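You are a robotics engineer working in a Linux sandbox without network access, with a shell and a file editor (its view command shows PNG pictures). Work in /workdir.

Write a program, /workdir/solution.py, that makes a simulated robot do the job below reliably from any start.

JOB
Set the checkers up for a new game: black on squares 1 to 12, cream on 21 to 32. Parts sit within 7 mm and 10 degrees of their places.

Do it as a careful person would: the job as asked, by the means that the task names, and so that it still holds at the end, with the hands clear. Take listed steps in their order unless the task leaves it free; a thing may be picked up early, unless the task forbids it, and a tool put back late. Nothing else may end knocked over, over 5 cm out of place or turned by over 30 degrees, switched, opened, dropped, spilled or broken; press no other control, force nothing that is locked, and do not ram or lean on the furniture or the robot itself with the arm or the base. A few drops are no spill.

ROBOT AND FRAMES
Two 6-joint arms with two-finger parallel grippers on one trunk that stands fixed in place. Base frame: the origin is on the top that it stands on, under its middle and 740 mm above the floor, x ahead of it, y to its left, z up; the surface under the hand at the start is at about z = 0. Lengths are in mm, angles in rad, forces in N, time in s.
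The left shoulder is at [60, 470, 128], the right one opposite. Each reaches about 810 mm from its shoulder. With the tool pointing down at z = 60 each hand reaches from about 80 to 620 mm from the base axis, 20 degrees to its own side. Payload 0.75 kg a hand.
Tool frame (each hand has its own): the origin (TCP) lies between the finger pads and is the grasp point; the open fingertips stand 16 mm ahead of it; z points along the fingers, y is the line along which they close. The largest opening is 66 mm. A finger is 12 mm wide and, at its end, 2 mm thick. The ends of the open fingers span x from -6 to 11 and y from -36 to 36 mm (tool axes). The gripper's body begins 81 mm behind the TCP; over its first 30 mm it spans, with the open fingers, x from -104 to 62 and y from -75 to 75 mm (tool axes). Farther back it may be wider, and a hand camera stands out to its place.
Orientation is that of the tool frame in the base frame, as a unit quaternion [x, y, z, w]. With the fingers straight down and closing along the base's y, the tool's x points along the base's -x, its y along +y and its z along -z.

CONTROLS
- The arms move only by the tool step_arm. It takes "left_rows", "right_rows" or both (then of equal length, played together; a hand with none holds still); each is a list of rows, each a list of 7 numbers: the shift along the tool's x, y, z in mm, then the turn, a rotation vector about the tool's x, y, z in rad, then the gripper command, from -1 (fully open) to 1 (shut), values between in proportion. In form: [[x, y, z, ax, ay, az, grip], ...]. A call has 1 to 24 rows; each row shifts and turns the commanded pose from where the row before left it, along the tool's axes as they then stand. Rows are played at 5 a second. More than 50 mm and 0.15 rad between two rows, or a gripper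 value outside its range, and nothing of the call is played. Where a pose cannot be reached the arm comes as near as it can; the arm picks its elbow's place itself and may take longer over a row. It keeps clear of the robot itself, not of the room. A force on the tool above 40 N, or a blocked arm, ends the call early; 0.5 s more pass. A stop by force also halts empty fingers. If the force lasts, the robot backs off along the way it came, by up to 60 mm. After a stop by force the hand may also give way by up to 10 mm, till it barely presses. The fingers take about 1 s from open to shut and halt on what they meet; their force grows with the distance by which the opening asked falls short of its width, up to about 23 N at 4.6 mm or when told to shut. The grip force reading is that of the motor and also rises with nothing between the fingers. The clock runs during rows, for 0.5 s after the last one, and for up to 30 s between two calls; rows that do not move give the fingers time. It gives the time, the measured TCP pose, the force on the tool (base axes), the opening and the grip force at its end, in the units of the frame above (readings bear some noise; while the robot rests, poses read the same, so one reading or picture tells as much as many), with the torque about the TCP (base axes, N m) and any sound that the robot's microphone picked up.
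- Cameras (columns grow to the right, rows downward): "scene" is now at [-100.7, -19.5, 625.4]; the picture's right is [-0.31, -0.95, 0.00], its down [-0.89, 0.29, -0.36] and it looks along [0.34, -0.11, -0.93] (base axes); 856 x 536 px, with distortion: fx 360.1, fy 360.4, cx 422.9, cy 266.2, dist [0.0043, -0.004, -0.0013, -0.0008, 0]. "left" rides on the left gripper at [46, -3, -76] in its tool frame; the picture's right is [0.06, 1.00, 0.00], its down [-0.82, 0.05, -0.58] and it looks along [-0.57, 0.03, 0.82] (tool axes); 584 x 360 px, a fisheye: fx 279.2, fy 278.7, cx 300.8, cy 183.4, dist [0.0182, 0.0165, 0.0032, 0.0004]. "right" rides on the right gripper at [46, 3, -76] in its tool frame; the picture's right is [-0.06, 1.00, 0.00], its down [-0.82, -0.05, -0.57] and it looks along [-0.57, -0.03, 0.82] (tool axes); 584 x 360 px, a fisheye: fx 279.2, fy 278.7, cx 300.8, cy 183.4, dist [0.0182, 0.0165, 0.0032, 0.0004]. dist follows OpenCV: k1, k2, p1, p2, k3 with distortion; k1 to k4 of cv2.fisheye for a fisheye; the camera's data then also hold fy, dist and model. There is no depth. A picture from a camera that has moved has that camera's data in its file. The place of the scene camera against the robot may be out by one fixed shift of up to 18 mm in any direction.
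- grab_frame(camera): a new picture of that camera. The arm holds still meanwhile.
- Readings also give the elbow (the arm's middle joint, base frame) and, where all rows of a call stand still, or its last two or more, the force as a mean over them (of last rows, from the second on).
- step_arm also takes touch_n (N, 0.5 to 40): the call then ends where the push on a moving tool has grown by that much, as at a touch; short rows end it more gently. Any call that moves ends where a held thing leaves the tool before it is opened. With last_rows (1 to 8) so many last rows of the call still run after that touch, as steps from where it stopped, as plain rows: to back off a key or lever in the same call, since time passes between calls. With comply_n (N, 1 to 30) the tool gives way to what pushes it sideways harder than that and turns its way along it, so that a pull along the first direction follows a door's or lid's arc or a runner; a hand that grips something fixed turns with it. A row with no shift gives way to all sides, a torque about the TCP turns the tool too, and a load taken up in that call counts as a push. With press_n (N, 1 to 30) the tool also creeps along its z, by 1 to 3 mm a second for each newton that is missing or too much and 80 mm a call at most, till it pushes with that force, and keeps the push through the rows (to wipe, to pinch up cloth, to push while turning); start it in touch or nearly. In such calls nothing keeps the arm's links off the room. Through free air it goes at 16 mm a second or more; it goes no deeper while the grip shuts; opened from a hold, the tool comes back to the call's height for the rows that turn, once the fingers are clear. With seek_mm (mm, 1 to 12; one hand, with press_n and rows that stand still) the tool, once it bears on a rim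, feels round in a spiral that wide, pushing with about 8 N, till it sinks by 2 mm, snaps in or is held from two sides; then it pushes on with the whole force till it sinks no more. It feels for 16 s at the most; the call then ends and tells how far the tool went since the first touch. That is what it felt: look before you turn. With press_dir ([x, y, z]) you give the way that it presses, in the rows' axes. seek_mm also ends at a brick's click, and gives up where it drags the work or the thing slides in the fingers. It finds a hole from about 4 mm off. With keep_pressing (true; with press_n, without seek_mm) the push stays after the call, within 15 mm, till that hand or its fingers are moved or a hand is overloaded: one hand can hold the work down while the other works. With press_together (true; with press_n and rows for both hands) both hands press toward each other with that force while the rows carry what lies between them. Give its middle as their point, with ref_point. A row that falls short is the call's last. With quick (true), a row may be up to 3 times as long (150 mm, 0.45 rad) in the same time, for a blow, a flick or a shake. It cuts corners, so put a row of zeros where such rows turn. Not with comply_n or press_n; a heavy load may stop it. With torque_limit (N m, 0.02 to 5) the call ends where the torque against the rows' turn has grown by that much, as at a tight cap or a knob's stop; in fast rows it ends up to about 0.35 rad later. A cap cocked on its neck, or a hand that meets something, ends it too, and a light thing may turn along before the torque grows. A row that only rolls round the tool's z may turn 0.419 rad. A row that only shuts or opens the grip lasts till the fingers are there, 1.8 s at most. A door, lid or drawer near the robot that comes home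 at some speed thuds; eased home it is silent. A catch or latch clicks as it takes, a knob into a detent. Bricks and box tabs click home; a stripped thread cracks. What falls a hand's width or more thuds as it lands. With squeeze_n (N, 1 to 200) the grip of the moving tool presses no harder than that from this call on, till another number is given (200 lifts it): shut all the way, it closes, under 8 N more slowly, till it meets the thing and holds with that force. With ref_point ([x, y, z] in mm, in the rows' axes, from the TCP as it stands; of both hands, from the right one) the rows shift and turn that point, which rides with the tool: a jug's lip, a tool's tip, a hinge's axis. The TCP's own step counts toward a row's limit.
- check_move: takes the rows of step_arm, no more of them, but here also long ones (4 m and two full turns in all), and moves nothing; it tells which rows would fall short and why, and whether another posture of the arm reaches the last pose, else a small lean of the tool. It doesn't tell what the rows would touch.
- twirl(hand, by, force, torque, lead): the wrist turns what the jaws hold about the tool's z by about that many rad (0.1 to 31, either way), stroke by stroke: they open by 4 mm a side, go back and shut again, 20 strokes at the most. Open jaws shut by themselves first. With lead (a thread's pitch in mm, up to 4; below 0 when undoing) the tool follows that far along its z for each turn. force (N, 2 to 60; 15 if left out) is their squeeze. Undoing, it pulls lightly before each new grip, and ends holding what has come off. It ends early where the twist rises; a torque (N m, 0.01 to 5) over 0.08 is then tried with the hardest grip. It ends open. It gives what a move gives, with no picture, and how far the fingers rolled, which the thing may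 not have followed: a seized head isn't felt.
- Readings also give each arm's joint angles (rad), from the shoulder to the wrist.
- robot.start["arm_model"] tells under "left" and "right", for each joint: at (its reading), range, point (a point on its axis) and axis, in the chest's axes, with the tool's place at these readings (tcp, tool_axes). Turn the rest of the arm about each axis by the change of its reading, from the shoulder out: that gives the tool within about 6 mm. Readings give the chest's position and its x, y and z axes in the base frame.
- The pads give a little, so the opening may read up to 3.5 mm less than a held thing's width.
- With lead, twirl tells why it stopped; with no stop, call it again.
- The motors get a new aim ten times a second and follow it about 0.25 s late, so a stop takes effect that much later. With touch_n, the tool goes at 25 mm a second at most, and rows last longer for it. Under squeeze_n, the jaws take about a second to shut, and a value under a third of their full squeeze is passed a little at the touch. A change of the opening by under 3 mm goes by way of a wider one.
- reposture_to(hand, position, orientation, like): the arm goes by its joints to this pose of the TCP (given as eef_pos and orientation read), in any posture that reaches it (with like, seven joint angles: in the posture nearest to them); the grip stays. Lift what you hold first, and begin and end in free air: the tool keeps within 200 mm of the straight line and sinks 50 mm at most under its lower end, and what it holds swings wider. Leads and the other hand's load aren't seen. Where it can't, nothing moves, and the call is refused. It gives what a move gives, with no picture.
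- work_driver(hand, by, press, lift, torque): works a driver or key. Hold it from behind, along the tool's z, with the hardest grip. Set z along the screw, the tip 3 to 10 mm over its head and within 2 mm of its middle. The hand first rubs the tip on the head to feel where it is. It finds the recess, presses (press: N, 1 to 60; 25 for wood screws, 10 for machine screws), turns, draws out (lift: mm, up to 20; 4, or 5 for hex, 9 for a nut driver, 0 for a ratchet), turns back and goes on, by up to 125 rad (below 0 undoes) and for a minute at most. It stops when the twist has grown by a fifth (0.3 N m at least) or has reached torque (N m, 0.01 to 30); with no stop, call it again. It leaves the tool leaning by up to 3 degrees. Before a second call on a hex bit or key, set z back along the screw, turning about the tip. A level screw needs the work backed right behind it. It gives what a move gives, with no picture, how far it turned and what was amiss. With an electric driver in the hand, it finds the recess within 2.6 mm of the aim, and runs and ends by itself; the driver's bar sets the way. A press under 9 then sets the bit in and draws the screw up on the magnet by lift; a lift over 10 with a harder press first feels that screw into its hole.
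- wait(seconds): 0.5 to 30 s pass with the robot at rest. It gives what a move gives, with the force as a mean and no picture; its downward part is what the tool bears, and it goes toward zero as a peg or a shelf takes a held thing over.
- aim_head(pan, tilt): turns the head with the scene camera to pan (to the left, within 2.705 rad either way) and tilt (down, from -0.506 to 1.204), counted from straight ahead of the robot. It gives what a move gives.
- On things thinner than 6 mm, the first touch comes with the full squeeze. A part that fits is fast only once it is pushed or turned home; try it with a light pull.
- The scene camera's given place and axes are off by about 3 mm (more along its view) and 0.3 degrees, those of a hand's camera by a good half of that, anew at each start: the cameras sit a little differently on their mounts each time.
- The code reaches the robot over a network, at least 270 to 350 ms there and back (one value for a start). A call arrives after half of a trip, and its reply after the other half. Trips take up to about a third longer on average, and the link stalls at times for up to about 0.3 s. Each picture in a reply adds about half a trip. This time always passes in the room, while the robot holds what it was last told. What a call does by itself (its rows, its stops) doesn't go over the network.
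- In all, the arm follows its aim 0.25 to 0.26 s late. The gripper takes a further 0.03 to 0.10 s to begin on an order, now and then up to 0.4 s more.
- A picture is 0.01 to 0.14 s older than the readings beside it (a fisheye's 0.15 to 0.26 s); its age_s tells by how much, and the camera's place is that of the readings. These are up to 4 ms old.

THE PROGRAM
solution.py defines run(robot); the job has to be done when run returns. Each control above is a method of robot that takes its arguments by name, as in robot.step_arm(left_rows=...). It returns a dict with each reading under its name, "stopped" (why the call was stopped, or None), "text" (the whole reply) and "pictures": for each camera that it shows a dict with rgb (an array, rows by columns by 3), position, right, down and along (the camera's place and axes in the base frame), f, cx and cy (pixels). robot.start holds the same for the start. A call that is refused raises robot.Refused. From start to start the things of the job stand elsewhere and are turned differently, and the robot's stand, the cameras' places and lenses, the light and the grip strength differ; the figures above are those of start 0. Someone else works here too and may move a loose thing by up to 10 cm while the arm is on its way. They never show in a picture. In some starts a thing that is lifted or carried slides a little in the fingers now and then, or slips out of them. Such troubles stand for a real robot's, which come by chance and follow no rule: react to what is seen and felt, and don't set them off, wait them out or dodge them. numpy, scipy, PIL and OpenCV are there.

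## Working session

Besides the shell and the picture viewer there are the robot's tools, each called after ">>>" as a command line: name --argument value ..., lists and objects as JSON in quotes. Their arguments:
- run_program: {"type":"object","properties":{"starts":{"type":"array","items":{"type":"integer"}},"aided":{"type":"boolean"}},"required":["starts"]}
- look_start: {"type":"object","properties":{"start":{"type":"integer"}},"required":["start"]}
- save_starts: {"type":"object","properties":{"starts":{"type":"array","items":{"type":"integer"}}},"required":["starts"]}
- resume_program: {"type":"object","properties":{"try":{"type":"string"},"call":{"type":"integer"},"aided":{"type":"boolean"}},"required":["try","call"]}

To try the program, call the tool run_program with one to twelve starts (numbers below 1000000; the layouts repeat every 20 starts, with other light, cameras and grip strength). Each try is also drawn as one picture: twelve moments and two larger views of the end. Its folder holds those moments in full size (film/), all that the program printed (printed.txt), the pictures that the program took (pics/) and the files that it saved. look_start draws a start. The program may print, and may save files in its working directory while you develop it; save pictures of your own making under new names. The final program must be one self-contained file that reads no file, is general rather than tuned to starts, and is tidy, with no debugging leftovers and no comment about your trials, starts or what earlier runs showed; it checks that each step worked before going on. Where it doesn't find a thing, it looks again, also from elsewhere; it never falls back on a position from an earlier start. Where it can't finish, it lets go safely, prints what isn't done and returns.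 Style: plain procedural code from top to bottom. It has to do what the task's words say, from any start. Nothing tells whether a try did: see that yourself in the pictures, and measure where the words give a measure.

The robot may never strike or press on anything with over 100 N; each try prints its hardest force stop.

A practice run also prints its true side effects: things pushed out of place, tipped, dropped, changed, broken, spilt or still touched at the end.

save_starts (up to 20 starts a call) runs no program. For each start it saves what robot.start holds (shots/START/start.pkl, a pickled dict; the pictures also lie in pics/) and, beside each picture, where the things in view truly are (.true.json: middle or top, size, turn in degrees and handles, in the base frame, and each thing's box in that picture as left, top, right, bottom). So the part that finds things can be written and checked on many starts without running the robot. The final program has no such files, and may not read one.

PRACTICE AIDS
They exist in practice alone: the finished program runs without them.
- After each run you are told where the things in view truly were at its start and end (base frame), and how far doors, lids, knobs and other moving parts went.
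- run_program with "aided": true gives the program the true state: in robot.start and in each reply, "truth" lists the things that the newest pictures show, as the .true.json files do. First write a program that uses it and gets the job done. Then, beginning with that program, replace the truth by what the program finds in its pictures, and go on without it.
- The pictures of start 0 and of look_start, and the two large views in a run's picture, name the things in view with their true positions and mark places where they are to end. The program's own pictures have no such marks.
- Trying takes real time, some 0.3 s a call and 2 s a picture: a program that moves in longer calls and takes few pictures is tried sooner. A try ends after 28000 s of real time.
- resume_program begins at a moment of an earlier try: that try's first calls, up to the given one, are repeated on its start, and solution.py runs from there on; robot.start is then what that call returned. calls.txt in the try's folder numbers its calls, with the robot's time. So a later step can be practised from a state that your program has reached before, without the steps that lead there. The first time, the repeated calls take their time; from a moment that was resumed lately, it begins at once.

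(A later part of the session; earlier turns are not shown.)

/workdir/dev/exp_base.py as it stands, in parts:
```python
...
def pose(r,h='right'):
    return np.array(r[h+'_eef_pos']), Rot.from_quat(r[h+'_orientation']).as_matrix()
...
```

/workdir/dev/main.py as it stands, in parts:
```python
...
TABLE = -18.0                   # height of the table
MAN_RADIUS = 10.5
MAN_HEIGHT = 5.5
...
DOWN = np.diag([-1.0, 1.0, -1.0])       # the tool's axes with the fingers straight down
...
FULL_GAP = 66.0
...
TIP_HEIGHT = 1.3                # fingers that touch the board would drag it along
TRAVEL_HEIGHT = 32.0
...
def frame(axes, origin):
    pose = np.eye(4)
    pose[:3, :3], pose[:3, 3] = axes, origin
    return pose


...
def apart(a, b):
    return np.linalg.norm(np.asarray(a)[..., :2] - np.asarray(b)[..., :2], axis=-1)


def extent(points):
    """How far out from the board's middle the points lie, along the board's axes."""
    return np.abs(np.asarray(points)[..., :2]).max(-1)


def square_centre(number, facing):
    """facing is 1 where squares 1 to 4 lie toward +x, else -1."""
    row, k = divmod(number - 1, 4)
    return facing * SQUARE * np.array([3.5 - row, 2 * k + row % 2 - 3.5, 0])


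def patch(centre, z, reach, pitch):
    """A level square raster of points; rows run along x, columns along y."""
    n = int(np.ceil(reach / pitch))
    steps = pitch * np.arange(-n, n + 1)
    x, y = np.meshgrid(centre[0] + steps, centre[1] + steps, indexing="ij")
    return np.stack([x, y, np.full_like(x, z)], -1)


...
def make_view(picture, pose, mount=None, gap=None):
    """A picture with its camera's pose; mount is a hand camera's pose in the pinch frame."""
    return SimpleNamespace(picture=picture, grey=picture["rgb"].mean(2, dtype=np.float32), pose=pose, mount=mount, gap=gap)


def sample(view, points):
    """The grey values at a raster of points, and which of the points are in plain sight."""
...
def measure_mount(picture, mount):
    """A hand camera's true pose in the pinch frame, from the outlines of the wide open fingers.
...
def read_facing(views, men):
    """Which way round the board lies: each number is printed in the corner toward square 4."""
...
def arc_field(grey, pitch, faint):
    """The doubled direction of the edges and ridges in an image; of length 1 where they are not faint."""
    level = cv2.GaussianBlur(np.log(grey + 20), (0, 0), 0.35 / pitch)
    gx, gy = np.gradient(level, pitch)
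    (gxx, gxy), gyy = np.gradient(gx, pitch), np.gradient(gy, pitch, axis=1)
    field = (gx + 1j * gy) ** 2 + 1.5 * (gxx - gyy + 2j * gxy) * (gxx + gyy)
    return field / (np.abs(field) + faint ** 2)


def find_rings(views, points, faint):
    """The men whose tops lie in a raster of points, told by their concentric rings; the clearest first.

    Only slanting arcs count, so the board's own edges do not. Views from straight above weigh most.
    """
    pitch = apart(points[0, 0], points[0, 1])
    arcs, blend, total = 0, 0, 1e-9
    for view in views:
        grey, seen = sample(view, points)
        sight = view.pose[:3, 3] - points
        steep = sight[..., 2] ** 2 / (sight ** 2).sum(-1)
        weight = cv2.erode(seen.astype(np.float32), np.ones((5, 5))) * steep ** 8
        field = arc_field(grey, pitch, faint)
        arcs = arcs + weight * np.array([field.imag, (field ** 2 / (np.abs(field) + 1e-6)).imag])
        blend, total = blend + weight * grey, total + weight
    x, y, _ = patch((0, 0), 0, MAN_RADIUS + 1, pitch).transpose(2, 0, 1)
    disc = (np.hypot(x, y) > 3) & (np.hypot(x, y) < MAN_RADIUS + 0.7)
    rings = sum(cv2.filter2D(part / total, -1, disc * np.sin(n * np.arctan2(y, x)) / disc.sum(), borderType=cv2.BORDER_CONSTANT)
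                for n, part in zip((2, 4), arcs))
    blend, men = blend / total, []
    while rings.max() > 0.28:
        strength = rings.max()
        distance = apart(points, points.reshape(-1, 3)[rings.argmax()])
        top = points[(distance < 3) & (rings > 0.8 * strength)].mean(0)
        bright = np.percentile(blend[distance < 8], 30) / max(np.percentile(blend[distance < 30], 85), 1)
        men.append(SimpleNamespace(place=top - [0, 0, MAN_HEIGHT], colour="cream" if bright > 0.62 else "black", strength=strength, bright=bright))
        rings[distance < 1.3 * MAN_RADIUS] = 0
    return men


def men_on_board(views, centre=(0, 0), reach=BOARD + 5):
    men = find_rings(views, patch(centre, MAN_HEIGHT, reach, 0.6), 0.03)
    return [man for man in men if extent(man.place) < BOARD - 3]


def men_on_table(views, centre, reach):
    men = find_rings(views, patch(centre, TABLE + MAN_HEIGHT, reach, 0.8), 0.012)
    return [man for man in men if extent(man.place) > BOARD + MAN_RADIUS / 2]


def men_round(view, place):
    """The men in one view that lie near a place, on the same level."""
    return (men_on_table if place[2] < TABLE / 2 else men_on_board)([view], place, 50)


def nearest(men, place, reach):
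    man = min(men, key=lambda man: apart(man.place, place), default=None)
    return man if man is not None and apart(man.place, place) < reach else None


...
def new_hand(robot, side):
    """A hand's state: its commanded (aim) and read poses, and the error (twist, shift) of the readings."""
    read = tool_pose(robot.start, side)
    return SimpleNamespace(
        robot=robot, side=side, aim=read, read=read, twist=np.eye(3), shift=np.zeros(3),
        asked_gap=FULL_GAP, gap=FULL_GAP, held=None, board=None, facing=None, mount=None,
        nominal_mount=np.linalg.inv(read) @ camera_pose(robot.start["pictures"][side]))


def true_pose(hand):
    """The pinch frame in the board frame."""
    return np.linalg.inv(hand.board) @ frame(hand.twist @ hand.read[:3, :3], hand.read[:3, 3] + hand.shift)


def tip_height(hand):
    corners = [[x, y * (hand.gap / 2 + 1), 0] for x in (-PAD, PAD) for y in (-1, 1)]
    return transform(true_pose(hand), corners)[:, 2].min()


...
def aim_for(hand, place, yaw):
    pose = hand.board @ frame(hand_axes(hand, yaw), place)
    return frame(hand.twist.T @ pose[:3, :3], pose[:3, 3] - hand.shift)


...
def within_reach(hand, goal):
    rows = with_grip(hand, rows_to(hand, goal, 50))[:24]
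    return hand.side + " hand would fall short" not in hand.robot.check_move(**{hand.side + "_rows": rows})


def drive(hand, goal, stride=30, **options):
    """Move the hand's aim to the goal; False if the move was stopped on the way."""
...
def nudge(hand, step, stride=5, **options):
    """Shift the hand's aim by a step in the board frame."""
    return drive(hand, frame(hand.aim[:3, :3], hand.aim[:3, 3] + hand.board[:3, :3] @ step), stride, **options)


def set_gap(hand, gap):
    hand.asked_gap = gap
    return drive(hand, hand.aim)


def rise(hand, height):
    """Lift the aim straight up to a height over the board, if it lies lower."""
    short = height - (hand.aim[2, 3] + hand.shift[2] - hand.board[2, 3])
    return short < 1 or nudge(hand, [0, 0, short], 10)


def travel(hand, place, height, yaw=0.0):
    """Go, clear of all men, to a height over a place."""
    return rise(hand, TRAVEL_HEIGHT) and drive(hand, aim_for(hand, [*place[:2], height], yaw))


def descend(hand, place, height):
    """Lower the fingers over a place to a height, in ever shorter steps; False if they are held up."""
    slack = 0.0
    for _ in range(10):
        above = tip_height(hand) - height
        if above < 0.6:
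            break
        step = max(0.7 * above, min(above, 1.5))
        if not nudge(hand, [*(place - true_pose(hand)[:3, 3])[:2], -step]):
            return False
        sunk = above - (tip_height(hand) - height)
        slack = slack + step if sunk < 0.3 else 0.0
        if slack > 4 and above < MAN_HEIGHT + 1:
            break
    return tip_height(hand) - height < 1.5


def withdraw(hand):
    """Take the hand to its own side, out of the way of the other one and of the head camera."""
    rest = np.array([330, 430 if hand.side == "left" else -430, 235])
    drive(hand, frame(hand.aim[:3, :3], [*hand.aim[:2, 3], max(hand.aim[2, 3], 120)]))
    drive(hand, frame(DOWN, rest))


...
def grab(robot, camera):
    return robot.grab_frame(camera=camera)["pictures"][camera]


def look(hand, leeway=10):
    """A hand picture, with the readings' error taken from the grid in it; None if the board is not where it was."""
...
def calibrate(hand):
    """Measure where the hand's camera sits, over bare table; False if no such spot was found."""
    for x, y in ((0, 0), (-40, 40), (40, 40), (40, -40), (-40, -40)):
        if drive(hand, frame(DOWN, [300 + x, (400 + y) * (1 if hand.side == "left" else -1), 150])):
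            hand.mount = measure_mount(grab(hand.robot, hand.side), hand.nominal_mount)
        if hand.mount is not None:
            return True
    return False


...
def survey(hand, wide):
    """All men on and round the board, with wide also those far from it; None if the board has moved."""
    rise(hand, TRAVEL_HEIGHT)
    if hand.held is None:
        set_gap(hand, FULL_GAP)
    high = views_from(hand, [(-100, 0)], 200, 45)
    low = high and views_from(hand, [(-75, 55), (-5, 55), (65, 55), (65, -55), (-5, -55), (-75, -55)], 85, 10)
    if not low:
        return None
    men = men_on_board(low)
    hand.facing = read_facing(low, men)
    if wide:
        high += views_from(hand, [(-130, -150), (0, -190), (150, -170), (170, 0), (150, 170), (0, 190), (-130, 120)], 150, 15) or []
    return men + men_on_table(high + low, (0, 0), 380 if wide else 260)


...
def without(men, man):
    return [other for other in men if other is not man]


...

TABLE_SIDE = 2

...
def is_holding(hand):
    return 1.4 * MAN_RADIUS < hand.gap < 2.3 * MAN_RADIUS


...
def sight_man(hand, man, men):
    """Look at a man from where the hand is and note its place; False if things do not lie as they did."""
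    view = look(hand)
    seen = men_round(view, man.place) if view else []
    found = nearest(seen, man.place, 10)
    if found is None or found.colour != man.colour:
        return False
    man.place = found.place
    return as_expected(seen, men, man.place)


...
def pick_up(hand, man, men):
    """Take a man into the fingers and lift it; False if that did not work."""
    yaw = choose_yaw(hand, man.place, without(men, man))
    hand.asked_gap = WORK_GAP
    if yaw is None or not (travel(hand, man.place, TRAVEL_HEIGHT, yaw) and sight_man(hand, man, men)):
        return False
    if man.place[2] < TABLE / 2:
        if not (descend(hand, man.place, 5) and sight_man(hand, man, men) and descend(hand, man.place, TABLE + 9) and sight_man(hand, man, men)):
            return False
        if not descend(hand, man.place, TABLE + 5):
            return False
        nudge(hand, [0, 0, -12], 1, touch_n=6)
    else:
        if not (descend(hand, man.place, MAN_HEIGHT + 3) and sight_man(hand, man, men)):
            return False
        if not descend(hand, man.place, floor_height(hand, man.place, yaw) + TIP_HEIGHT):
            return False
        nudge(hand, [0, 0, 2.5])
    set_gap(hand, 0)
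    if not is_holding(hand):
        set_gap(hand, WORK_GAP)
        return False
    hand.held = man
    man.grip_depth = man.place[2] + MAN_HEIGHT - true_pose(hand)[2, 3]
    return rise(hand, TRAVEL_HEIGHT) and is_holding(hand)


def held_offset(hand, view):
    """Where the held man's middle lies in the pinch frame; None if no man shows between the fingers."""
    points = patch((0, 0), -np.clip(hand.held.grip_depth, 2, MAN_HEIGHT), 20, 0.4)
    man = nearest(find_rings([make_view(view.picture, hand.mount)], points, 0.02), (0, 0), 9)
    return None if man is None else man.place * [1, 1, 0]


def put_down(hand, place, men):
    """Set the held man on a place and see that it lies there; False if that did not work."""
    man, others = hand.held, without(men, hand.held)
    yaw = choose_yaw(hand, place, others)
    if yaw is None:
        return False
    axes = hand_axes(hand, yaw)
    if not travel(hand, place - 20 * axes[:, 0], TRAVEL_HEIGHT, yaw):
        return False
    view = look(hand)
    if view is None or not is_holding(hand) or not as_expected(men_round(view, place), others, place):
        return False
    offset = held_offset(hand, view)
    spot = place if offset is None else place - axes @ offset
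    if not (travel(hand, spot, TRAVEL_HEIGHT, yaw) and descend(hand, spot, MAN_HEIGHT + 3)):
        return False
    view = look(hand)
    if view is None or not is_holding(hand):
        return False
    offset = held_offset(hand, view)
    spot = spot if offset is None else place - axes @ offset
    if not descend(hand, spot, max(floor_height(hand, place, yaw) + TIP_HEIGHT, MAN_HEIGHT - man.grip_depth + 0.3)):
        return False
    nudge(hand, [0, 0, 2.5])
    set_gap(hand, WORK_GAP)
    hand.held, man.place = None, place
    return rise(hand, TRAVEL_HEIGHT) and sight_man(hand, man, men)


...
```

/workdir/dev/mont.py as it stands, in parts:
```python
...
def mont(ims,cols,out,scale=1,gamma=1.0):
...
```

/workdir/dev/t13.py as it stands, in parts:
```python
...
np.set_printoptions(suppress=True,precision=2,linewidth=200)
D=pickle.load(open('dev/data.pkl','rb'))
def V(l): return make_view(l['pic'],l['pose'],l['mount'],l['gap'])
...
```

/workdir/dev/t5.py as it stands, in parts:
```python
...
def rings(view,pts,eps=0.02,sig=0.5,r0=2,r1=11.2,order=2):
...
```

```bash
cd /workdir && python - <<'E'
import pickle,numpy as np
s=pickle.load(open('shots/3/start.pkl','rb'))
m=s['arm_model']
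print(type(m),list(m))
for k,v in m['right'].items(): print(k,v)
print({k:v for k,v in s.items() if k not in('pictures','arm_model','text')})
E
sed -n 40,44p runs/008_start3/calls.txt | cut -c1-300; sed -n '463,472p;490,499p' runs/008_start3/trace.txt | cut -c1-200;  sed -n '574p' runs/008_start3/trace.txt
```

```text
<class 'dict'> ['left', 'right']
at [0.20525, -0.07645, 0.0, 1.53397, -0.00122, 1.6989, 0.20333]
range [[-3.05433, 3.05433], [-1.81514, 1.22173], [0.0, 0.0], [0.03491, 3.10669], [-3.05433, 3.05433], [-1.8326, 2.19911], [-3.05433, 3.05433]]
point [[60.0, -470.0, -48.0], [60.0, -470.0, 0.0], [60.0, -470.0, 0.0], [95.7, -462.6, 303.7], [290.3, -422.1, 326.3], [387.5, -401.8, 337.6], [386.0, -402.3, 232.9]]
axis [[0.0, 0.0, 1.0], [-0.2038, 0.979, 0.0], [0.0, 0.0, 0.0], [-0.2038, 0.979, 0.0], [0.9728, 0.2025, 0.1129], [-0.2036, 0.979, -0.0013], [-0.0144, -0.0043, -0.9999]]
slides [False, False, False, False, False, False, False]
tcp [384.7, -402.7, 137.9]
tool_axes [[-0.9999, -0.0008, 0.0136], [-0.0009, 1.0, -0.0043], [-0.0136, -0.0043, -0.9999]]
{'stopped': None, 'time': 0.0, 'left_eef_pos': [396.7, 469.3, 260.0], 'left_orientation': [0.003, 1.0, 0.001, -0.007], 'left_contact_force': [-0.2, 0.2, -0.3], 'left_moment': [0.0, 0.01, 0.04], 'left_finger_gap': 65.9, 'left_finger_force': 0.0, 'left_joint angles': [0.002, -0.063, 0.0, 1.538, -0.002, 1.681, -0.003], 'left_elbow': [101.7, 472.7, 431.5], 'right_eef_pos': [384.5, -402.7, 265.9], 'right_orientation': [0.0, 1.0, -0.002, -0.007], 'right_contact_force': [-0.1, -0.1, 0.2], 'right_moment': [-0.01, -0.01, -0.01], 'right_finger_gap': 65.9, 'right_finger_force': 0.1, 'right_joint angles': [0.206, -0.077, 0.0, 1.534, -0.002, 1.698, 0.204], 'right_elbow': [94.0, -464.1, 431.5], 'chest position': [0.2, -0.0, 128.0],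 'chest axes': [[1.0, -0.0004, 0.0], [0.0004, 1.0, 0.0], [0.0, 0.0, 1.0]], 'head pan, tilt': [0.03, 0.885]}
40 50.1 s step_arm
41 51.8 s step_arm
42 53.5 s step_arm
43 53.9 s check_move
44 55.1 s step_arm
276  next_move  = [c(166.4,-152.0,-18|0.58,1.01) [-41.6 -69.4   0. ]]
276 > pick_up  c(166.4,-152.0,-18|0.58,1.01)
277    choose_yaw  [ 166.4 -152.   -18. ] = 0.00
278   drive [ 129.6 -110.8    0. ] -> at [ 165.8 -154.1   30.5] tip 30.4 lag [-0.6 -2.1 -1.5] tilt [ 0.2 -0.2] gap 38.7 
278   > sight_man  c(166.4,-152.0,-18|0.58,1.01)
279     look #57  n 0 at [ 165.6 -154.1   30.5] tip 30.4 dshift [0. 0. 0.] twist [-1.1  0.5 -1.8]
279      men_round view [ 166.4 -152.   -18. ] = [c(171.2,-140.8,-18|0.87,0.91)]
279   < sight_man  = False
279 < pick_up  = False
279 > survey  False
301 > pick_up  c(167.5,-140.0,-18|0.64,1.03)
302    choose_yaw  [ 167.5 -140.   -18. ] = 0.00
303   drive [241.7 -85.5 -53.7] -> at [ 166.2 -141.2   29.1] tip 28.9 lag [-1.3 -1.2 -2.9] tilt [ 0.2 -0.4] gap 38.0 
303   > sight_man  c(167.5,-140.0,-18|0.64,1.03)
304     look #65  n 0 at [ 166.1 -140.7   28.6] tip 28.5 dshift [0. 0. 0.] twist [-1.1  0.2 -1.9]
304      men_round view [ 167.5 -140.   -18. ] = [c(173.6,-139.8,-18|0.91,0.96)]
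304      as_expected [c(173.6,-139.8,-18|0.91,0.96)] [ 173.6 -139.8  -18. ] = True
304   < sight_man  = True
304   > descend  [ 173.6 -139.8  -18. ] 5
305     drive [  7.5   0.9 -16.4] -> at [ 172.4 -141.1   13.7] tip 13.5 lag [-2.7 -2.  -1.8] tilt [-0.2 -0.5] gap 38.0 
355 < survey  = [c(-97.5,-66.3,0|0.87,1.14) c(-42.2,-70.1,0|0.86,1.07) c(-95.7,44.7,0|0.85,1.24) c(-70.3,-93.9,0|0.83,1.19) c(-41.7,41.9,0|0.83,1.29) c(-70.0,16.9,0|0.80,1.28) b(39.1,-96.9,0|0.78,0.27) c(-96.3,-11.1,0|0.77,1.33) b(41.3,14.3,0|0.77,0.34) c(-70.0,-42.6,0|0.77,1.10) b(12.8,41.0,0|0.75,0.37) c(-41.5,-11.1,0|0.75,1.26) b(68.7,43.8,0|0.75,0.33) c(-68.9,70.3,0|0.73,1.35) b(42.3,-41.3,0|0.72,0.31) c(-40.0,99.7,0|0.72,1.07) c(-96.1,99.7,0|0.72,1.05) b(42.5,68.7,0|0.68,0.29) b(97.0,16.8,0|0.66,0.29) b(96.4,-94.0,0|0.65,0.29) b(68.8,-11.3,0|0.58,0.37) b(96.3,-39.8,0|0.55,0.24) b(69.3,99.8,0|0.52,0.30) b(96.5,71.1,0|0.47,0.26) b(68.5,-69.0,0|0.31,0.59) b(6.6,251.3,-18|0.44,0.21) b(163.3,198.1,-18|0.31,0.00)]
```

```bash
cd /workdir && cat > dev/lv.py <<'E'
import sys,time; sys.path.insert(0,'dev')
from main import *; from mont import *
import pickle
np.set_printoptions(suppress=True,precision=2,linewidth=200)
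def load(run): return pickle.load(open(f'runs/{run}/log.pkl','rb'))
def V(l): return make_view(l['pic'],l['pose'],l['mount'],l['gap'])
def rect(l,centre=(0,0),z=5.5,reach=130,pitch=0.6,mask=True):
    v=V(l); ch=[]
    for c in (2,1,0):
        v.grey=l['pic']['rgb'][...,c].astype(np.float32); g,seen=sample(v,patch(centre,z,reach,pitch)); ch.append(g)
    im=np.clip(np.stack(ch,-1),0,255).astype(np.uint8)
    if mask: im[~seen]//=3
    return im[::-1,::-1].copy()
E
python - <<'E'
import sys; sys.path.insert(0,'dev')
from lv import *
L=load('008_start3')
mont([rect(l) for l in L[-6:]],3,'/tmp/a.png',gamma=0.8)
E
```

```text
(no output)
```

View /tmp/a.png

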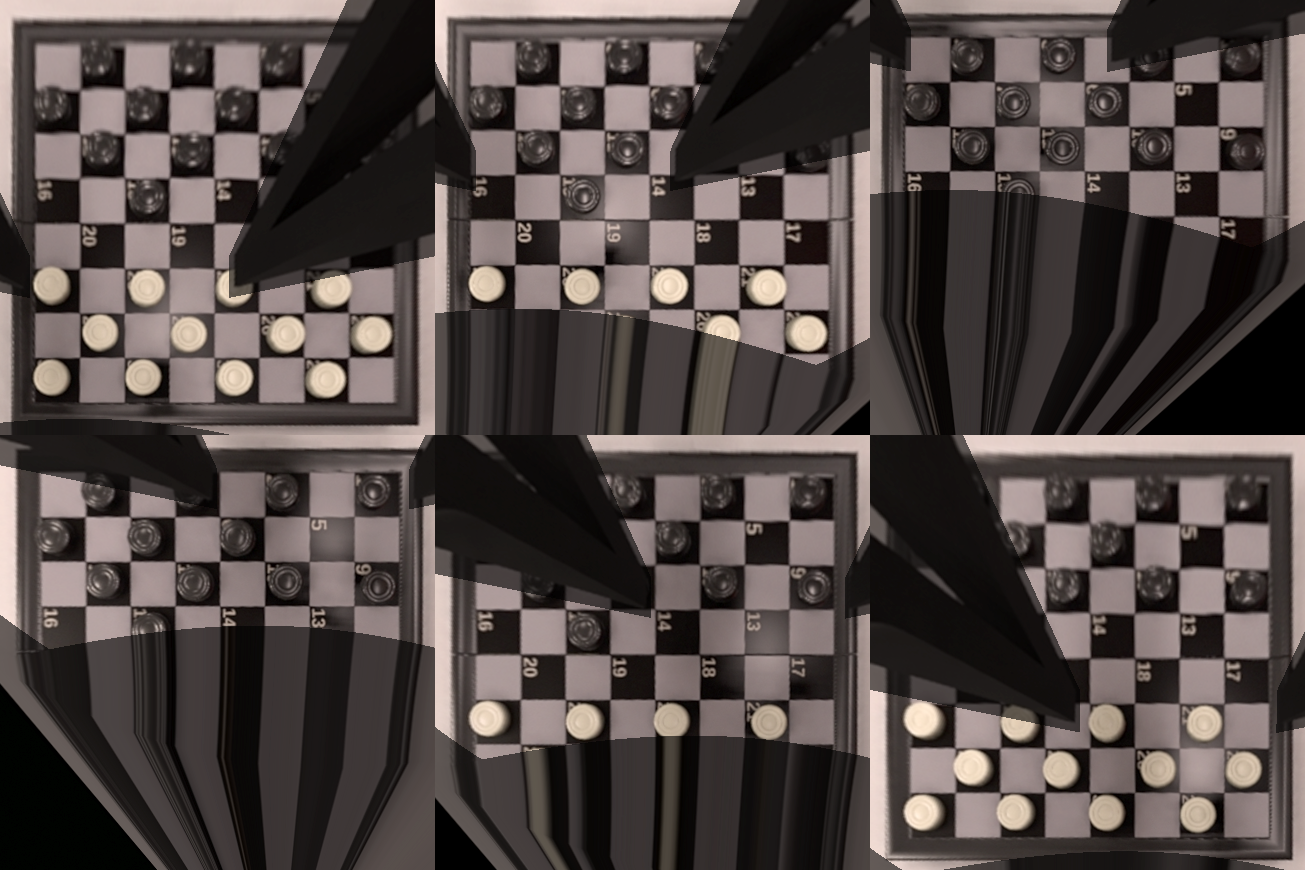

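```bash
cd /workdir && cat > dev/t14.py <<'E'
import sys; sys.path.insert(0,'dev')
from lv import *
import main
D=pickle.load(open('dev/data.pkl','rb'))
BL=[1,2,3,4,6,7,8,13,14,15,16,21]; CR=[10,19,20,22,24,25,27,29,30,31,32]
sets=[([l for l in D[s] if l['tag']=='low'],BL,CR) for s in D]
L=load('008_start3')
sets.append((L[1:7],BL,CR))
sets.append((L[-6:],[1,2,3,4,6,7,8,9,10,11,12,15],list(range(21,33))))
P=0.6
pts=patch((0,0),5.5,130,P)
x,y,_=patch((0,0),0,11.5,P).transpose(2,0,1)
pre=[]
for ls,b,c in sets:
    vs=[]
    for l in ls:
        v=V(l); g,seen=sample(v,pts); s=v.pose[:3,3]-pts
        vs.append((g,(cv2.erode(seen.astype(np.float32),np.ones((5,5)))*(s[...,2]**2/(s**2).sum(-1))**8).astype(np.float32)))
    near={n:apart(pts,square_centre(n,1))<4.5 for n in b+c}
    free=np.all([apart(pts,square_centre(n,1))>14 for n in b+c],0)&(extent(pts)<122)
    pre.append((vs,b,c,near,free))
def test(name,fn,r0=3,h=(1,1)):
    disc=(np.hypot(x,y)>r0)&(np.hypot(x,y)<11.2)
    B=[];C=[];G=[]
    for vs,b,c,near,free in pre:
        arcs=0;total=1e-9
        for g,w in vs:
            f=fn(g); arcs=arcs+w*np.array([f.imag,(f**2/(np.abs(f)+1e-6)).imag]); total=total+w
        r=sum(k*cv2.filter2D(p/total,-1,disc*np.sin(n*np.arctan2(y,x))/disc.sum(),borderType=cv2.BORDER_CONSTANT) for n,p,k in zip((2,4),arcs,h))
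        B+=[r[near[n]].max() for n in b]; C+=[r[near[n]].max() for n in c]; G.append(r[free].max())
    print(name,'black',np.percentile(B,[0,5,50]),'cream %.2f'%min(C),'ghost',np.array(G),'ratio %.2f'%(min(B)/max(G)),flush=True)
def mk(hp,faint,k=1.5,sig=0.35):
    def fn(grey):
        lv=np.log(grey+20); level=cv2.GaussianBlur(lv,(0,0),sig/P)
        if hp: level=level-cv2.GaussianBlur(lv,(0,0),hp/P)
        gx,gy=np.gradient(level,P); (gxx,gxy),gyy=np.gradient(gx,P),np.gradient(gy,P,axis=1)
        f=(gx+1j*gy)**2+k*(gxx-gyy+2j*gxy)*(gxx+gyy)
        return f/(np.abs(f)+faint**2)
    return fn
for a in ((0,.03),(3,.03),(2,.03),(1.2,.02),(2,.02),(2,.03,0.7),(2,.03,3),(0,.06,6),(2,.05),(2,.03,1.5,0.5)):
    test(a,mk(*a))
E
time python dev/t14.py
```

```text
(0, 0.03) black [0.4  0.46 0.59] cream 0.66 ghost [0.18 0.2  0.17 0.17 0.18 0.17 0.2  0.18 0.31 0.31] ratio 1.29
(3, 0.03) black [0.38 0.45 0.6 ] cream 0.81 ghost [0.25 0.24 0.23 0.24 0.23 0.24 0.24 0.23 0.23 0.23] ratio 1.55
(2, 0.03) black [0.39 0.47 0.6 ] cream 0.77 ghost [0.2  0.2  0.19 0.19 0.19 0.2  0.22 0.19 0.19 0.2 ] ratio 1.79
(1.2, 0.02) black [0.41 0.48 0.62] cream 0.72 ghost [0.2  0.18 0.18 0.19 0.19 0.19 0.21 0.19 0.19 0.18] ratio 1.92
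(2, 0.02) black [0.4  0.47 0.61] cream 0.81 ghost [0.2  0.21 0.2  0.19 0.19 0.2  0.22 0.19 0.19 0.21] ratio 1.80
(2, 0.03, 0.7) black [0.37 0.46 0.6 ] cream 0.74 ghost [0.2  0.2  0.2  0.19 0.19 0.2  0.22 0.19 0.19 0.2 ] ratio 1.68
(2, 0.03, 3) black [0.4  0.45 0.59] cream 0.78 ghost [0.2  0.2  0.2  0.18 0.19 0.19 0.21 0.19 0.18 0.19] ratio 1.84
(0, 0.06, 6) black [0.38 0.43 0.56] cream 0.62 ghost [0.16 0.16 0.15 0.15 0.16 0.16 0.18 0.15 0.15 0.17] ratio 2.12
(2, 0.05) black [0.38 0.45 0.59] cream 0.67 ghost [0.2  0.19 0.18 0.18 0.18 0.19 0.22 0.18 0.18 0.19] ratio 1.74
(2, 0.03, 1.5, 0.5) black [0.39 0.46 0.59] cream 0.76 ghost [0.21 0.2  0.2  0.19 0.2  0.2  0.22 0.2  0.19 0.21] ratio 1.75
real	0m30.039s
user	0m21.686s
sys	0m8.003s
```

```bash
cd /workdir && sed -i 's/^for a in ((0,.03).*/for a in ((0,.08,10),(0,.1,16),(0,.07,12),(0,.06,12),(0,.12,12),(0,.08,10,0.5),(4,.08,10)):/' dev/t14.py && python dev/t14.py
```

```text
(0, 0.08, 10) black [0.37 0.42 0.54] cream 0.61 ghost [0.16 0.16 0.15 0.14 0.15 0.16 0.17 0.14 0.14 0.16] ratio 2.19
(0, 0.1, 16) black [0.36 0.4  0.53] cream 0.60 ghost [0.15 0.15 0.15 0.14 0.15 0.16 0.16 0.14 0.14 0.15] ratio 2.22
(0, 0.07, 12) black [0.37 0.42 0.54] cream 0.63 ghost [0.16 0.16 0.15 0.14 0.15 0.16 0.17 0.14 0.14 0.16] ratio 2.17
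(0, 0.06, 12) black [0.38 0.42 0.54] cream 0.65 ghost [0.16 0.16 0.15 0.15 0.15 0.16 0.18 0.14 0.15 0.17] ratio 2.15
(0, 0.12, 12) black [0.35 0.4  0.53] cream 0.56 ghost [0.15 0.15 0.14 0.14 0.15 0.15 0.16 0.14 0.14 0.15] ratio 2.21
(0, 0.08, 10, 0.5) black [0.36 0.41 0.53] cream 0.59 ghost [0.16 0.17 0.15 0.16 0.16 0.16 0.17 0.15 0.15 0.16] ratio 2.06
(4, 0.08, 10) black [0.36 0.42 0.54] cream 0.68 ghost [0.19 0.2  0.19 0.18 0.18 0.19 0.2  0.18 0.18 0.19] ratio 1.81
```

```bash
cd /workdir && python - <<'E'
s=open('dev/main.py').read()
def rep(a,b,n=1):
    global s
    assert s.count(a)==n,(a,s.count(a))
    s=s.replace(a,b)
rep("+ 1.5 * (gxx - gyy","+ 10 * (gxx - gyy")
rep("""    blend, men = blend / total, []
    while rings.max() > 0.28:
        strength = rings.max()
        distance = apart(points, points.reshape(-1, 3)[rings.argmax()])
        top = points[(distance < 3) & (rings > 0.8 * strength)].mean(0)
        bright = np.percentile(blend[distance < 8], 30) / max(np.percentile(blend[distance < 30], 85), 1)
        men.append(SimpleNamespace(place=top - [0, 0, MAN_HEIGHT], colour="cream" if bright > 0.62 else "black", strength=strength, bright=bright))
        rings[distance < 1.3 * MAN_RADIUS] = 0
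""","""    blend, covered, men = blend / total, total > 1e-6, []
    while rings.max() > 0.23:
        strength = rings.max()
        distance = apart(points, points.reshape(-1, 3)[rings.argmax()])
        if covered[distance < MAN_RADIUS].mean() > 0.75:
            top = points[(distance < 3) & (rings > 0.8 * strength)].mean(0)
            bright = np.percentile(blend[covered & (distance < 8)], 30) / (np.percentile(blend[covered & (distance < 30)], 85) + 1)
            men.append(SimpleNamespace(place=top - [0, 0, MAN_HEIGHT], colour="cream" if bright > 0.6 else "black", strength=strength, bright=bright))
        rings[distance < 1.3 * MAN_RADIUS] = 0
""")
rep("reach, 0.6), 0.03)","reach, 0.6), 0.08)")
rep("reach, 0.8), 0.012)","reach, 0.8), 0.03)")
rep("points, 0.02), (0, 0), 9)","points, 0.05), (0, 0), 9)")
rep("""def set_gap(hand, gap):""",'''def swing_up(hand, height):
    """Lift the aim by the shoulder joint alone.

    In a straight lift the wrist would turn while the shoulder still sticks, and drag the fingers sideways.
    """
    arm = hand.aim[:3, 3] - hand.shoulder
    swing = Rotation.from_rotvec(np.cross(arm, [0, 0, height]) / apart(arm, (0, 0)) ** 2).as_matrix()
    return drive(hand, frame(swing @ hand.aim[:3, :3], hand.shoulder + swing @ arm), 10)


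def set_gap(hand, gap):''')
rep("""        asked_gap=FULL_GAP,""","""        shoulder=np.add(robot.start["chest position"], robot.start["arm_model"][side]["point"][1]),
        asked_gap=FULL_GAP,""")
rep('''def descend(hand, place, height):
    """Lower the fingers over a place to a height, in ever shorter steps; False if they are held up."""
    slack = 0.0
    for _ in range(10):
        above = tip_height(hand) - height
        if above < 0.6:
            break
        step = max(0.7 * above, min(above, 1.5))
        if not nudge(hand, [*(place - true_pose(hand)[:3, 3])[:2], -step]):
            return False
''','''def descend(hand, place, height, yaw):
    """Lower the fingers over a place to a height, in ever shorter steps; False if they are held up."""
    slack = 0.0
    for _ in range(10):
        above = tip_height(hand) - height
        if above < 0.6:
            break
        step = max(0.7 * above, min(above, 1.5))
        across = (place - true_pose(hand)[:3, 3])[:2] * (tip_height(hand) - place[2] > MAN_HEIGHT)
        goal = frame(aim_for(hand, place, yaw)[:3, :3], hand.aim[:3, 3] + hand.board[:3, :3] @ [*across, -step])
        if not drive(hand, goal, 5):
            return False
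''')
rep('''def withdraw(hand):''','''def lift_off(hand):
    return swing_up(hand, 20) and rise(hand, TRAVEL_HEIGHT)


def withdraw(hand):''')
rep('''    for x, y in ((0, 0), (-40, 40), (40, 40), (40, -40), (-40, -40)):
        if drive(hand, frame(DOWN, [300 + x, (400 + y) * (1 if hand.side == "left" else -1), 150])):
            hand.mount = measure_mount(grab(hand.robot, hand.side), hand.nominal_mount)
        if hand.mount is not None:
            return True
    return False''','''    for x, y in ((110, 0), (110, -50), (110, 50), (140, -25), (0, -230), (0, 230), (60, -240), (60, 240)):
        place = [x, y, 0] @ hand.board[:3, :3]
        if within_reach(hand, aim_for(hand, place + [0, 0, 110], 0.0)) and travel(hand, place, 110):
            hand.mount = measure_mount(grab(hand.robot, hand.side), hand.nominal_mount)
        if hand.mount is not None:
            return True
    return False''')
rep("found = nearest(seen, man.place, 10)","found = nearest(seen, man.place, 20 if man.place[2] < TABLE / 2 else 8)")
rep("descend(hand, man.place, 5)","descend(hand, man.place, 5, yaw)")
rep("descend(hand, man.place, TABLE + 9)","descend(hand, man.place, TABLE + 9, yaw)")
rep("descend(hand, man.place, TABLE + 5)","descend(hand, man.place, TABLE + 5, yaw)")
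rep("descend(hand, man.place, MAN_HEIGHT + 3)","descend(hand, man.place, MAN_HEIGHT + 3, yaw)")
rep("yaw) + TIP_HEIGHT):","yaw) + TIP_HEIGHT, yaw):")
rep("descend(hand, spot, MAN_HEIGHT + 3)","descend(hand, spot, MAN_HEIGHT + 3, yaw)")
rep("man.grip_depth + 0.3)):","man.grip_depth + 0.3), yaw):")
rep("nudge(hand, [0, 0, 2.5])","swing_up(hand, 3)",2)
rep("return rise(hand, TRAVEL_HEIGHT) and is_holding(hand)","return lift_off(hand) and is_holding(hand)")
rep("return rise(hand, TRAVEL_HEIGHT) and sight_man","return lift_off(hand) and sight_man")
rep("""    hand.facing = read_facing(low, men)
""","""    for man in [man for man in men if man.strength < 0.33]:
        view = travel(hand, man.place + [20, 0, 0] @ hand.board[:3, :3], 45) and look(hand)
        if not view:
            return None
        men = without(men, man) + [other for other in men_round(view, man.place) if apart(other.place, man.place) < 6 and other.strength > 0.33]
    hand.facing = read_facing(low, men)
""")
open('dev/main.py','w').write(s)
E
sed 's/^TABLE_SIDE = 2/TABLE_SIDE = -2/' dev/main.py | cat - dev/debug.py > solution.py
cat > dev/sum.py <<'E'
import sys,glob,re
for d in sorted(sum([glob.glob('runs/'+a+'*') for a in sys.argv[1:]],[])):
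    try: T=open(d+'/trace.txt').read().split('\n')
    except Exception as e: print(d,e); continue
    print('==',d,open(d+'/printed.txt').read().strip().replace('\n',' | ')[-300:])
    for t in T:
        m=re.search(r'dshift \[([^\]]*)\]',t)
        big=m and max(abs(float(x)) for x in m.group(1).split())>3.5 and ' n 3' not in t
        if big or re.search(r'LOST|= False|!!|> survey|= None',t) and 'changed by as much' not in t and 'next_move' not in t: print('  ',t[:170])
E
```

```text
(no output)
```

>>> run_program --starts '[3,5]'

```text
start 3: the program ran to its end; ended at 430 s after 332 calls; force stops 0; side effects: none; picture: runs/009_start3/film.png
truly, at the start (base frame, mm): checker middle [351.0, -262.0, 21.0], turned 4.0 degrees; checker middle [351.0, -206.0, 21.0], turned -68.0 degrees; checker middle [351.0, -151.0, 21.0], turned -33.0 degrees; checker middle [351.0, -95.0, 21.0], turned -170.0 degrees; checker middle [323.0, -179.0, 21.0], turned -28.0 degrees; checker middle [323.0, -123.0, 21.0], turned 18.0 degrees; checker middle [324.0, -68.0, 21.0], turned 91.0 degrees; checker middle [156.0, -234.0, 21.0], turned 104.0 degrees; checker middle [157.0, -179.0, 21.0], turned -132.0 degrees; checker middle [158.0, -123.0, 21.0], turned -86.0 degrees; checker middle [158.0, -68.0, 21.0], turned -5.0 degrees; checker middle [184.0, -262.0, 21.0], turned -61.0 degrees; checker middle [184.0, -151.0, 21.0], turned -107.0 degrees; checker middle [212.0, -179.0, 21.0], turned -17.0 degrees; checker middle [214.0, -68.0, 21.0], turned -79.0 degrees; checker middle [270.0, -234.0, 21.0], turned -128.0 degrees
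truly, at the end (base frame, mm): checker middle [340.0, -277.0, 21.0], turned 4.0 degrees; checker middle [341.0, -222.0, 21.0], turned -68.0 degrees; checker middle [342.0, -167.0, 21.0], turned -33.0 degrees; checker middle [342.0, -111.0, 21.0], turned -171.0 degrees; checker middle [314.0, -194.0, 21.0], turned -28.0 degrees; checker middle [314.0, -138.0, 21.0], turned 17.0 degrees; checker middle [315.0, -83.0, 21.0], turned 91.0 degrees; checker middle [146.0, -247.0, 21.0], turned 103.0 degrees; checker middle [148.0, -192.0, 21.0], turned -132.0 degrees; checker middle [149.0, -136.0, 21.0], turned -86.0 degrees; checker middle [149.0, -81.0, 21.0], turned -6.0 degrees; checker middle [173.0, -275.0, 21.0], turned -62.0 degrees; checker middle [174.0, -164.0, 21.0], turned -107.0 degrees; checker middle [203.0, -192.0, 21.0], turned -17.0 degrees; checker middle [206.0, -82.0, 21.0], turned -80.0 degrees; checker middle [284.0, -278.0, 21.0], turned -39.0 degrees
The checkers are set up.
calls 332 surveys 2 picks 9 fails 0 cpu 23

start 5: the program ran to its end; ended at 435 s after 340 calls; force stops 0; side effects: none; picture: runs/009_start5/film.png
truly, at the start (base frame, mm): checker middle [351.0, -262.0, 21.0], turned 4.0 degrees; checker middle [351.0, -206.0, 21.0], turned -68.0 degrees; checker middle [352.0, -151.0, 21.0], turned -33.0 degrees; checker middle [351.0, -95.0, 21.0], turned -170.0 degrees; checker middle [323.0, -178.0, 21.0], turned -28.0 degrees; checker middle [323.0, -123.0, 21.0], turned 18.0 degrees; checker middle [324.0, -68.0, 21.0], turned 91.0 degrees; checker middle [156.0, -234.0, 21.0], turned 104.0 degrees; checker middle [157.0, -178.0, 21.0], turned -132.0 degrees; checker middle [158.0, -123.0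, 21.0], turned -86.0 degrees; checker middle [158.0, -68.0, 21.0], turned -5.0 degrees; checker middle [184.0, -262.0, 21.0], turned -61.0 degrees; checker middle [184.0, -151.0, 21.0], turned -107.0 degrees; checker middle [212.0, -178.0, 21.0], turned -17.0 degrees; checker middle [214.0, -68.0, 21.0], turned -79.0 degrees; checker middle [270.0, -234.0, 21.0], turned -128.0 degrees
truly, at the end (base frame, mm): checker middle [348.0, -269.0, 21.0], turned 6.0 degrees; checker middle [347.0, -214.0, 21.0], turned -66.0 degrees; checker middle [346.0, -159.0, 21.0], turned -31.0 degrees; checker middle [344.0, -103.0, 21.0], turned -169.0 degrees; checker middle [318.0, -187.0, 21.0], turned -26.0 degrees; checker middle [317.0, -132.0, 21.0], turned 19.0 degrees; checker middle [316.0, -76.0, 21.0], turned 93.0 degrees; checker middle [153.0, -247.0, 21.0], turned 105.0 degrees; checker middle [153.0, -192.0, 21.0], turned -130.0 degrees; checker middle [151.0, -136.0, 21.0], turned -84.0 degrees; checker middle [150.0, -81.0, 21.0], turned -4.0 degrees; checker middle [181.0, -274.0, 21.0], turned -60.0 degrees; checker middle [178.0, -163.0, 21.0], turned -105.0 degrees; checker middle [207.0, -190.0, 21.0], turned -15.0 degrees; checker middle [206.0, -79.0, 21.0], turned -77.0 degrees; checker middle [292.0, -273.0, 21.0], turned -37.0 degrees
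The checkers are set up.
calls 340 surveys 2 picks 9 fails 0 cpu 23
```

```bash
cd /workdir && python dev/sum.py 009
```

```text
== runs/009_start3 The checkers are set up. | calls 332 surveys 2 picks 9 fails 0 cpu 23
     8 > survey  False
    77   look #14  n 110 at [63.7 16.  31. ] tip 30.8 dshift [ 1.6  5.5 -0.2] twist [-1.2  0.4 -1.4]
   108   look #19  n 124 at [ 43.6 -75.2  31.1] tip 31.0 dshift [1.8 6.1 0. ] twist [-1.3  1.  -0.7]
   142   look #24  n 116 at [65.1 72.9 30.8] tip 30.8 dshift [3.2 6.3 0.4] twist [-1.2  0.2 -1.2]
   172   look #29  n 147 at [-46.3  61.9  25.1] tip 24.9 dshift [-0.7 -5.7  0.1] twist [-1.2  0.1 -0.8]
   203   look #34  n 91 at [ 90.3 -66.1  31.4] tip 31.3 dshift [1.4 6.  0.4] twist [-1.2  0.6 -0.8]
   308 > survey  False
== runs/009_start5 The checkers are set up. | calls 340 surveys 2 picks 9 fails 0 cpu 23
     8 > survey  False
    79   look #14  n 104 at [63.9 20.4 30.8] tip 30.7 dshift [3.6 9.1 0.2] twist [-1.9 -1.5  1.9]
   109   look #19  n 110 at [ 36.2 -84.7  31.4] tip 31.4 dshift [-2.5 -5.4 -0.3] twist [-1.6 -1.1  2. ]
   140   look #24  n 116 at [64.5 69.7 30.8] tip 30.7 dshift [4.3 3.1 1. ] twist [-1.7 -1.7  0.6]
   232   look #39  n 142 at [-45.1 -38.5  29.7] tip 29.6 dshift [ 2.2  3.7 -0.3] twist [-1.5 -1.5  0.7]
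   264   look #44  n 96 at [ 56.  -49.2  31.7] tip 31.6 dshift [-2.6 -7.1  0.3] twist [-2.  -1.3  0.7]
   316 > survey  False
```

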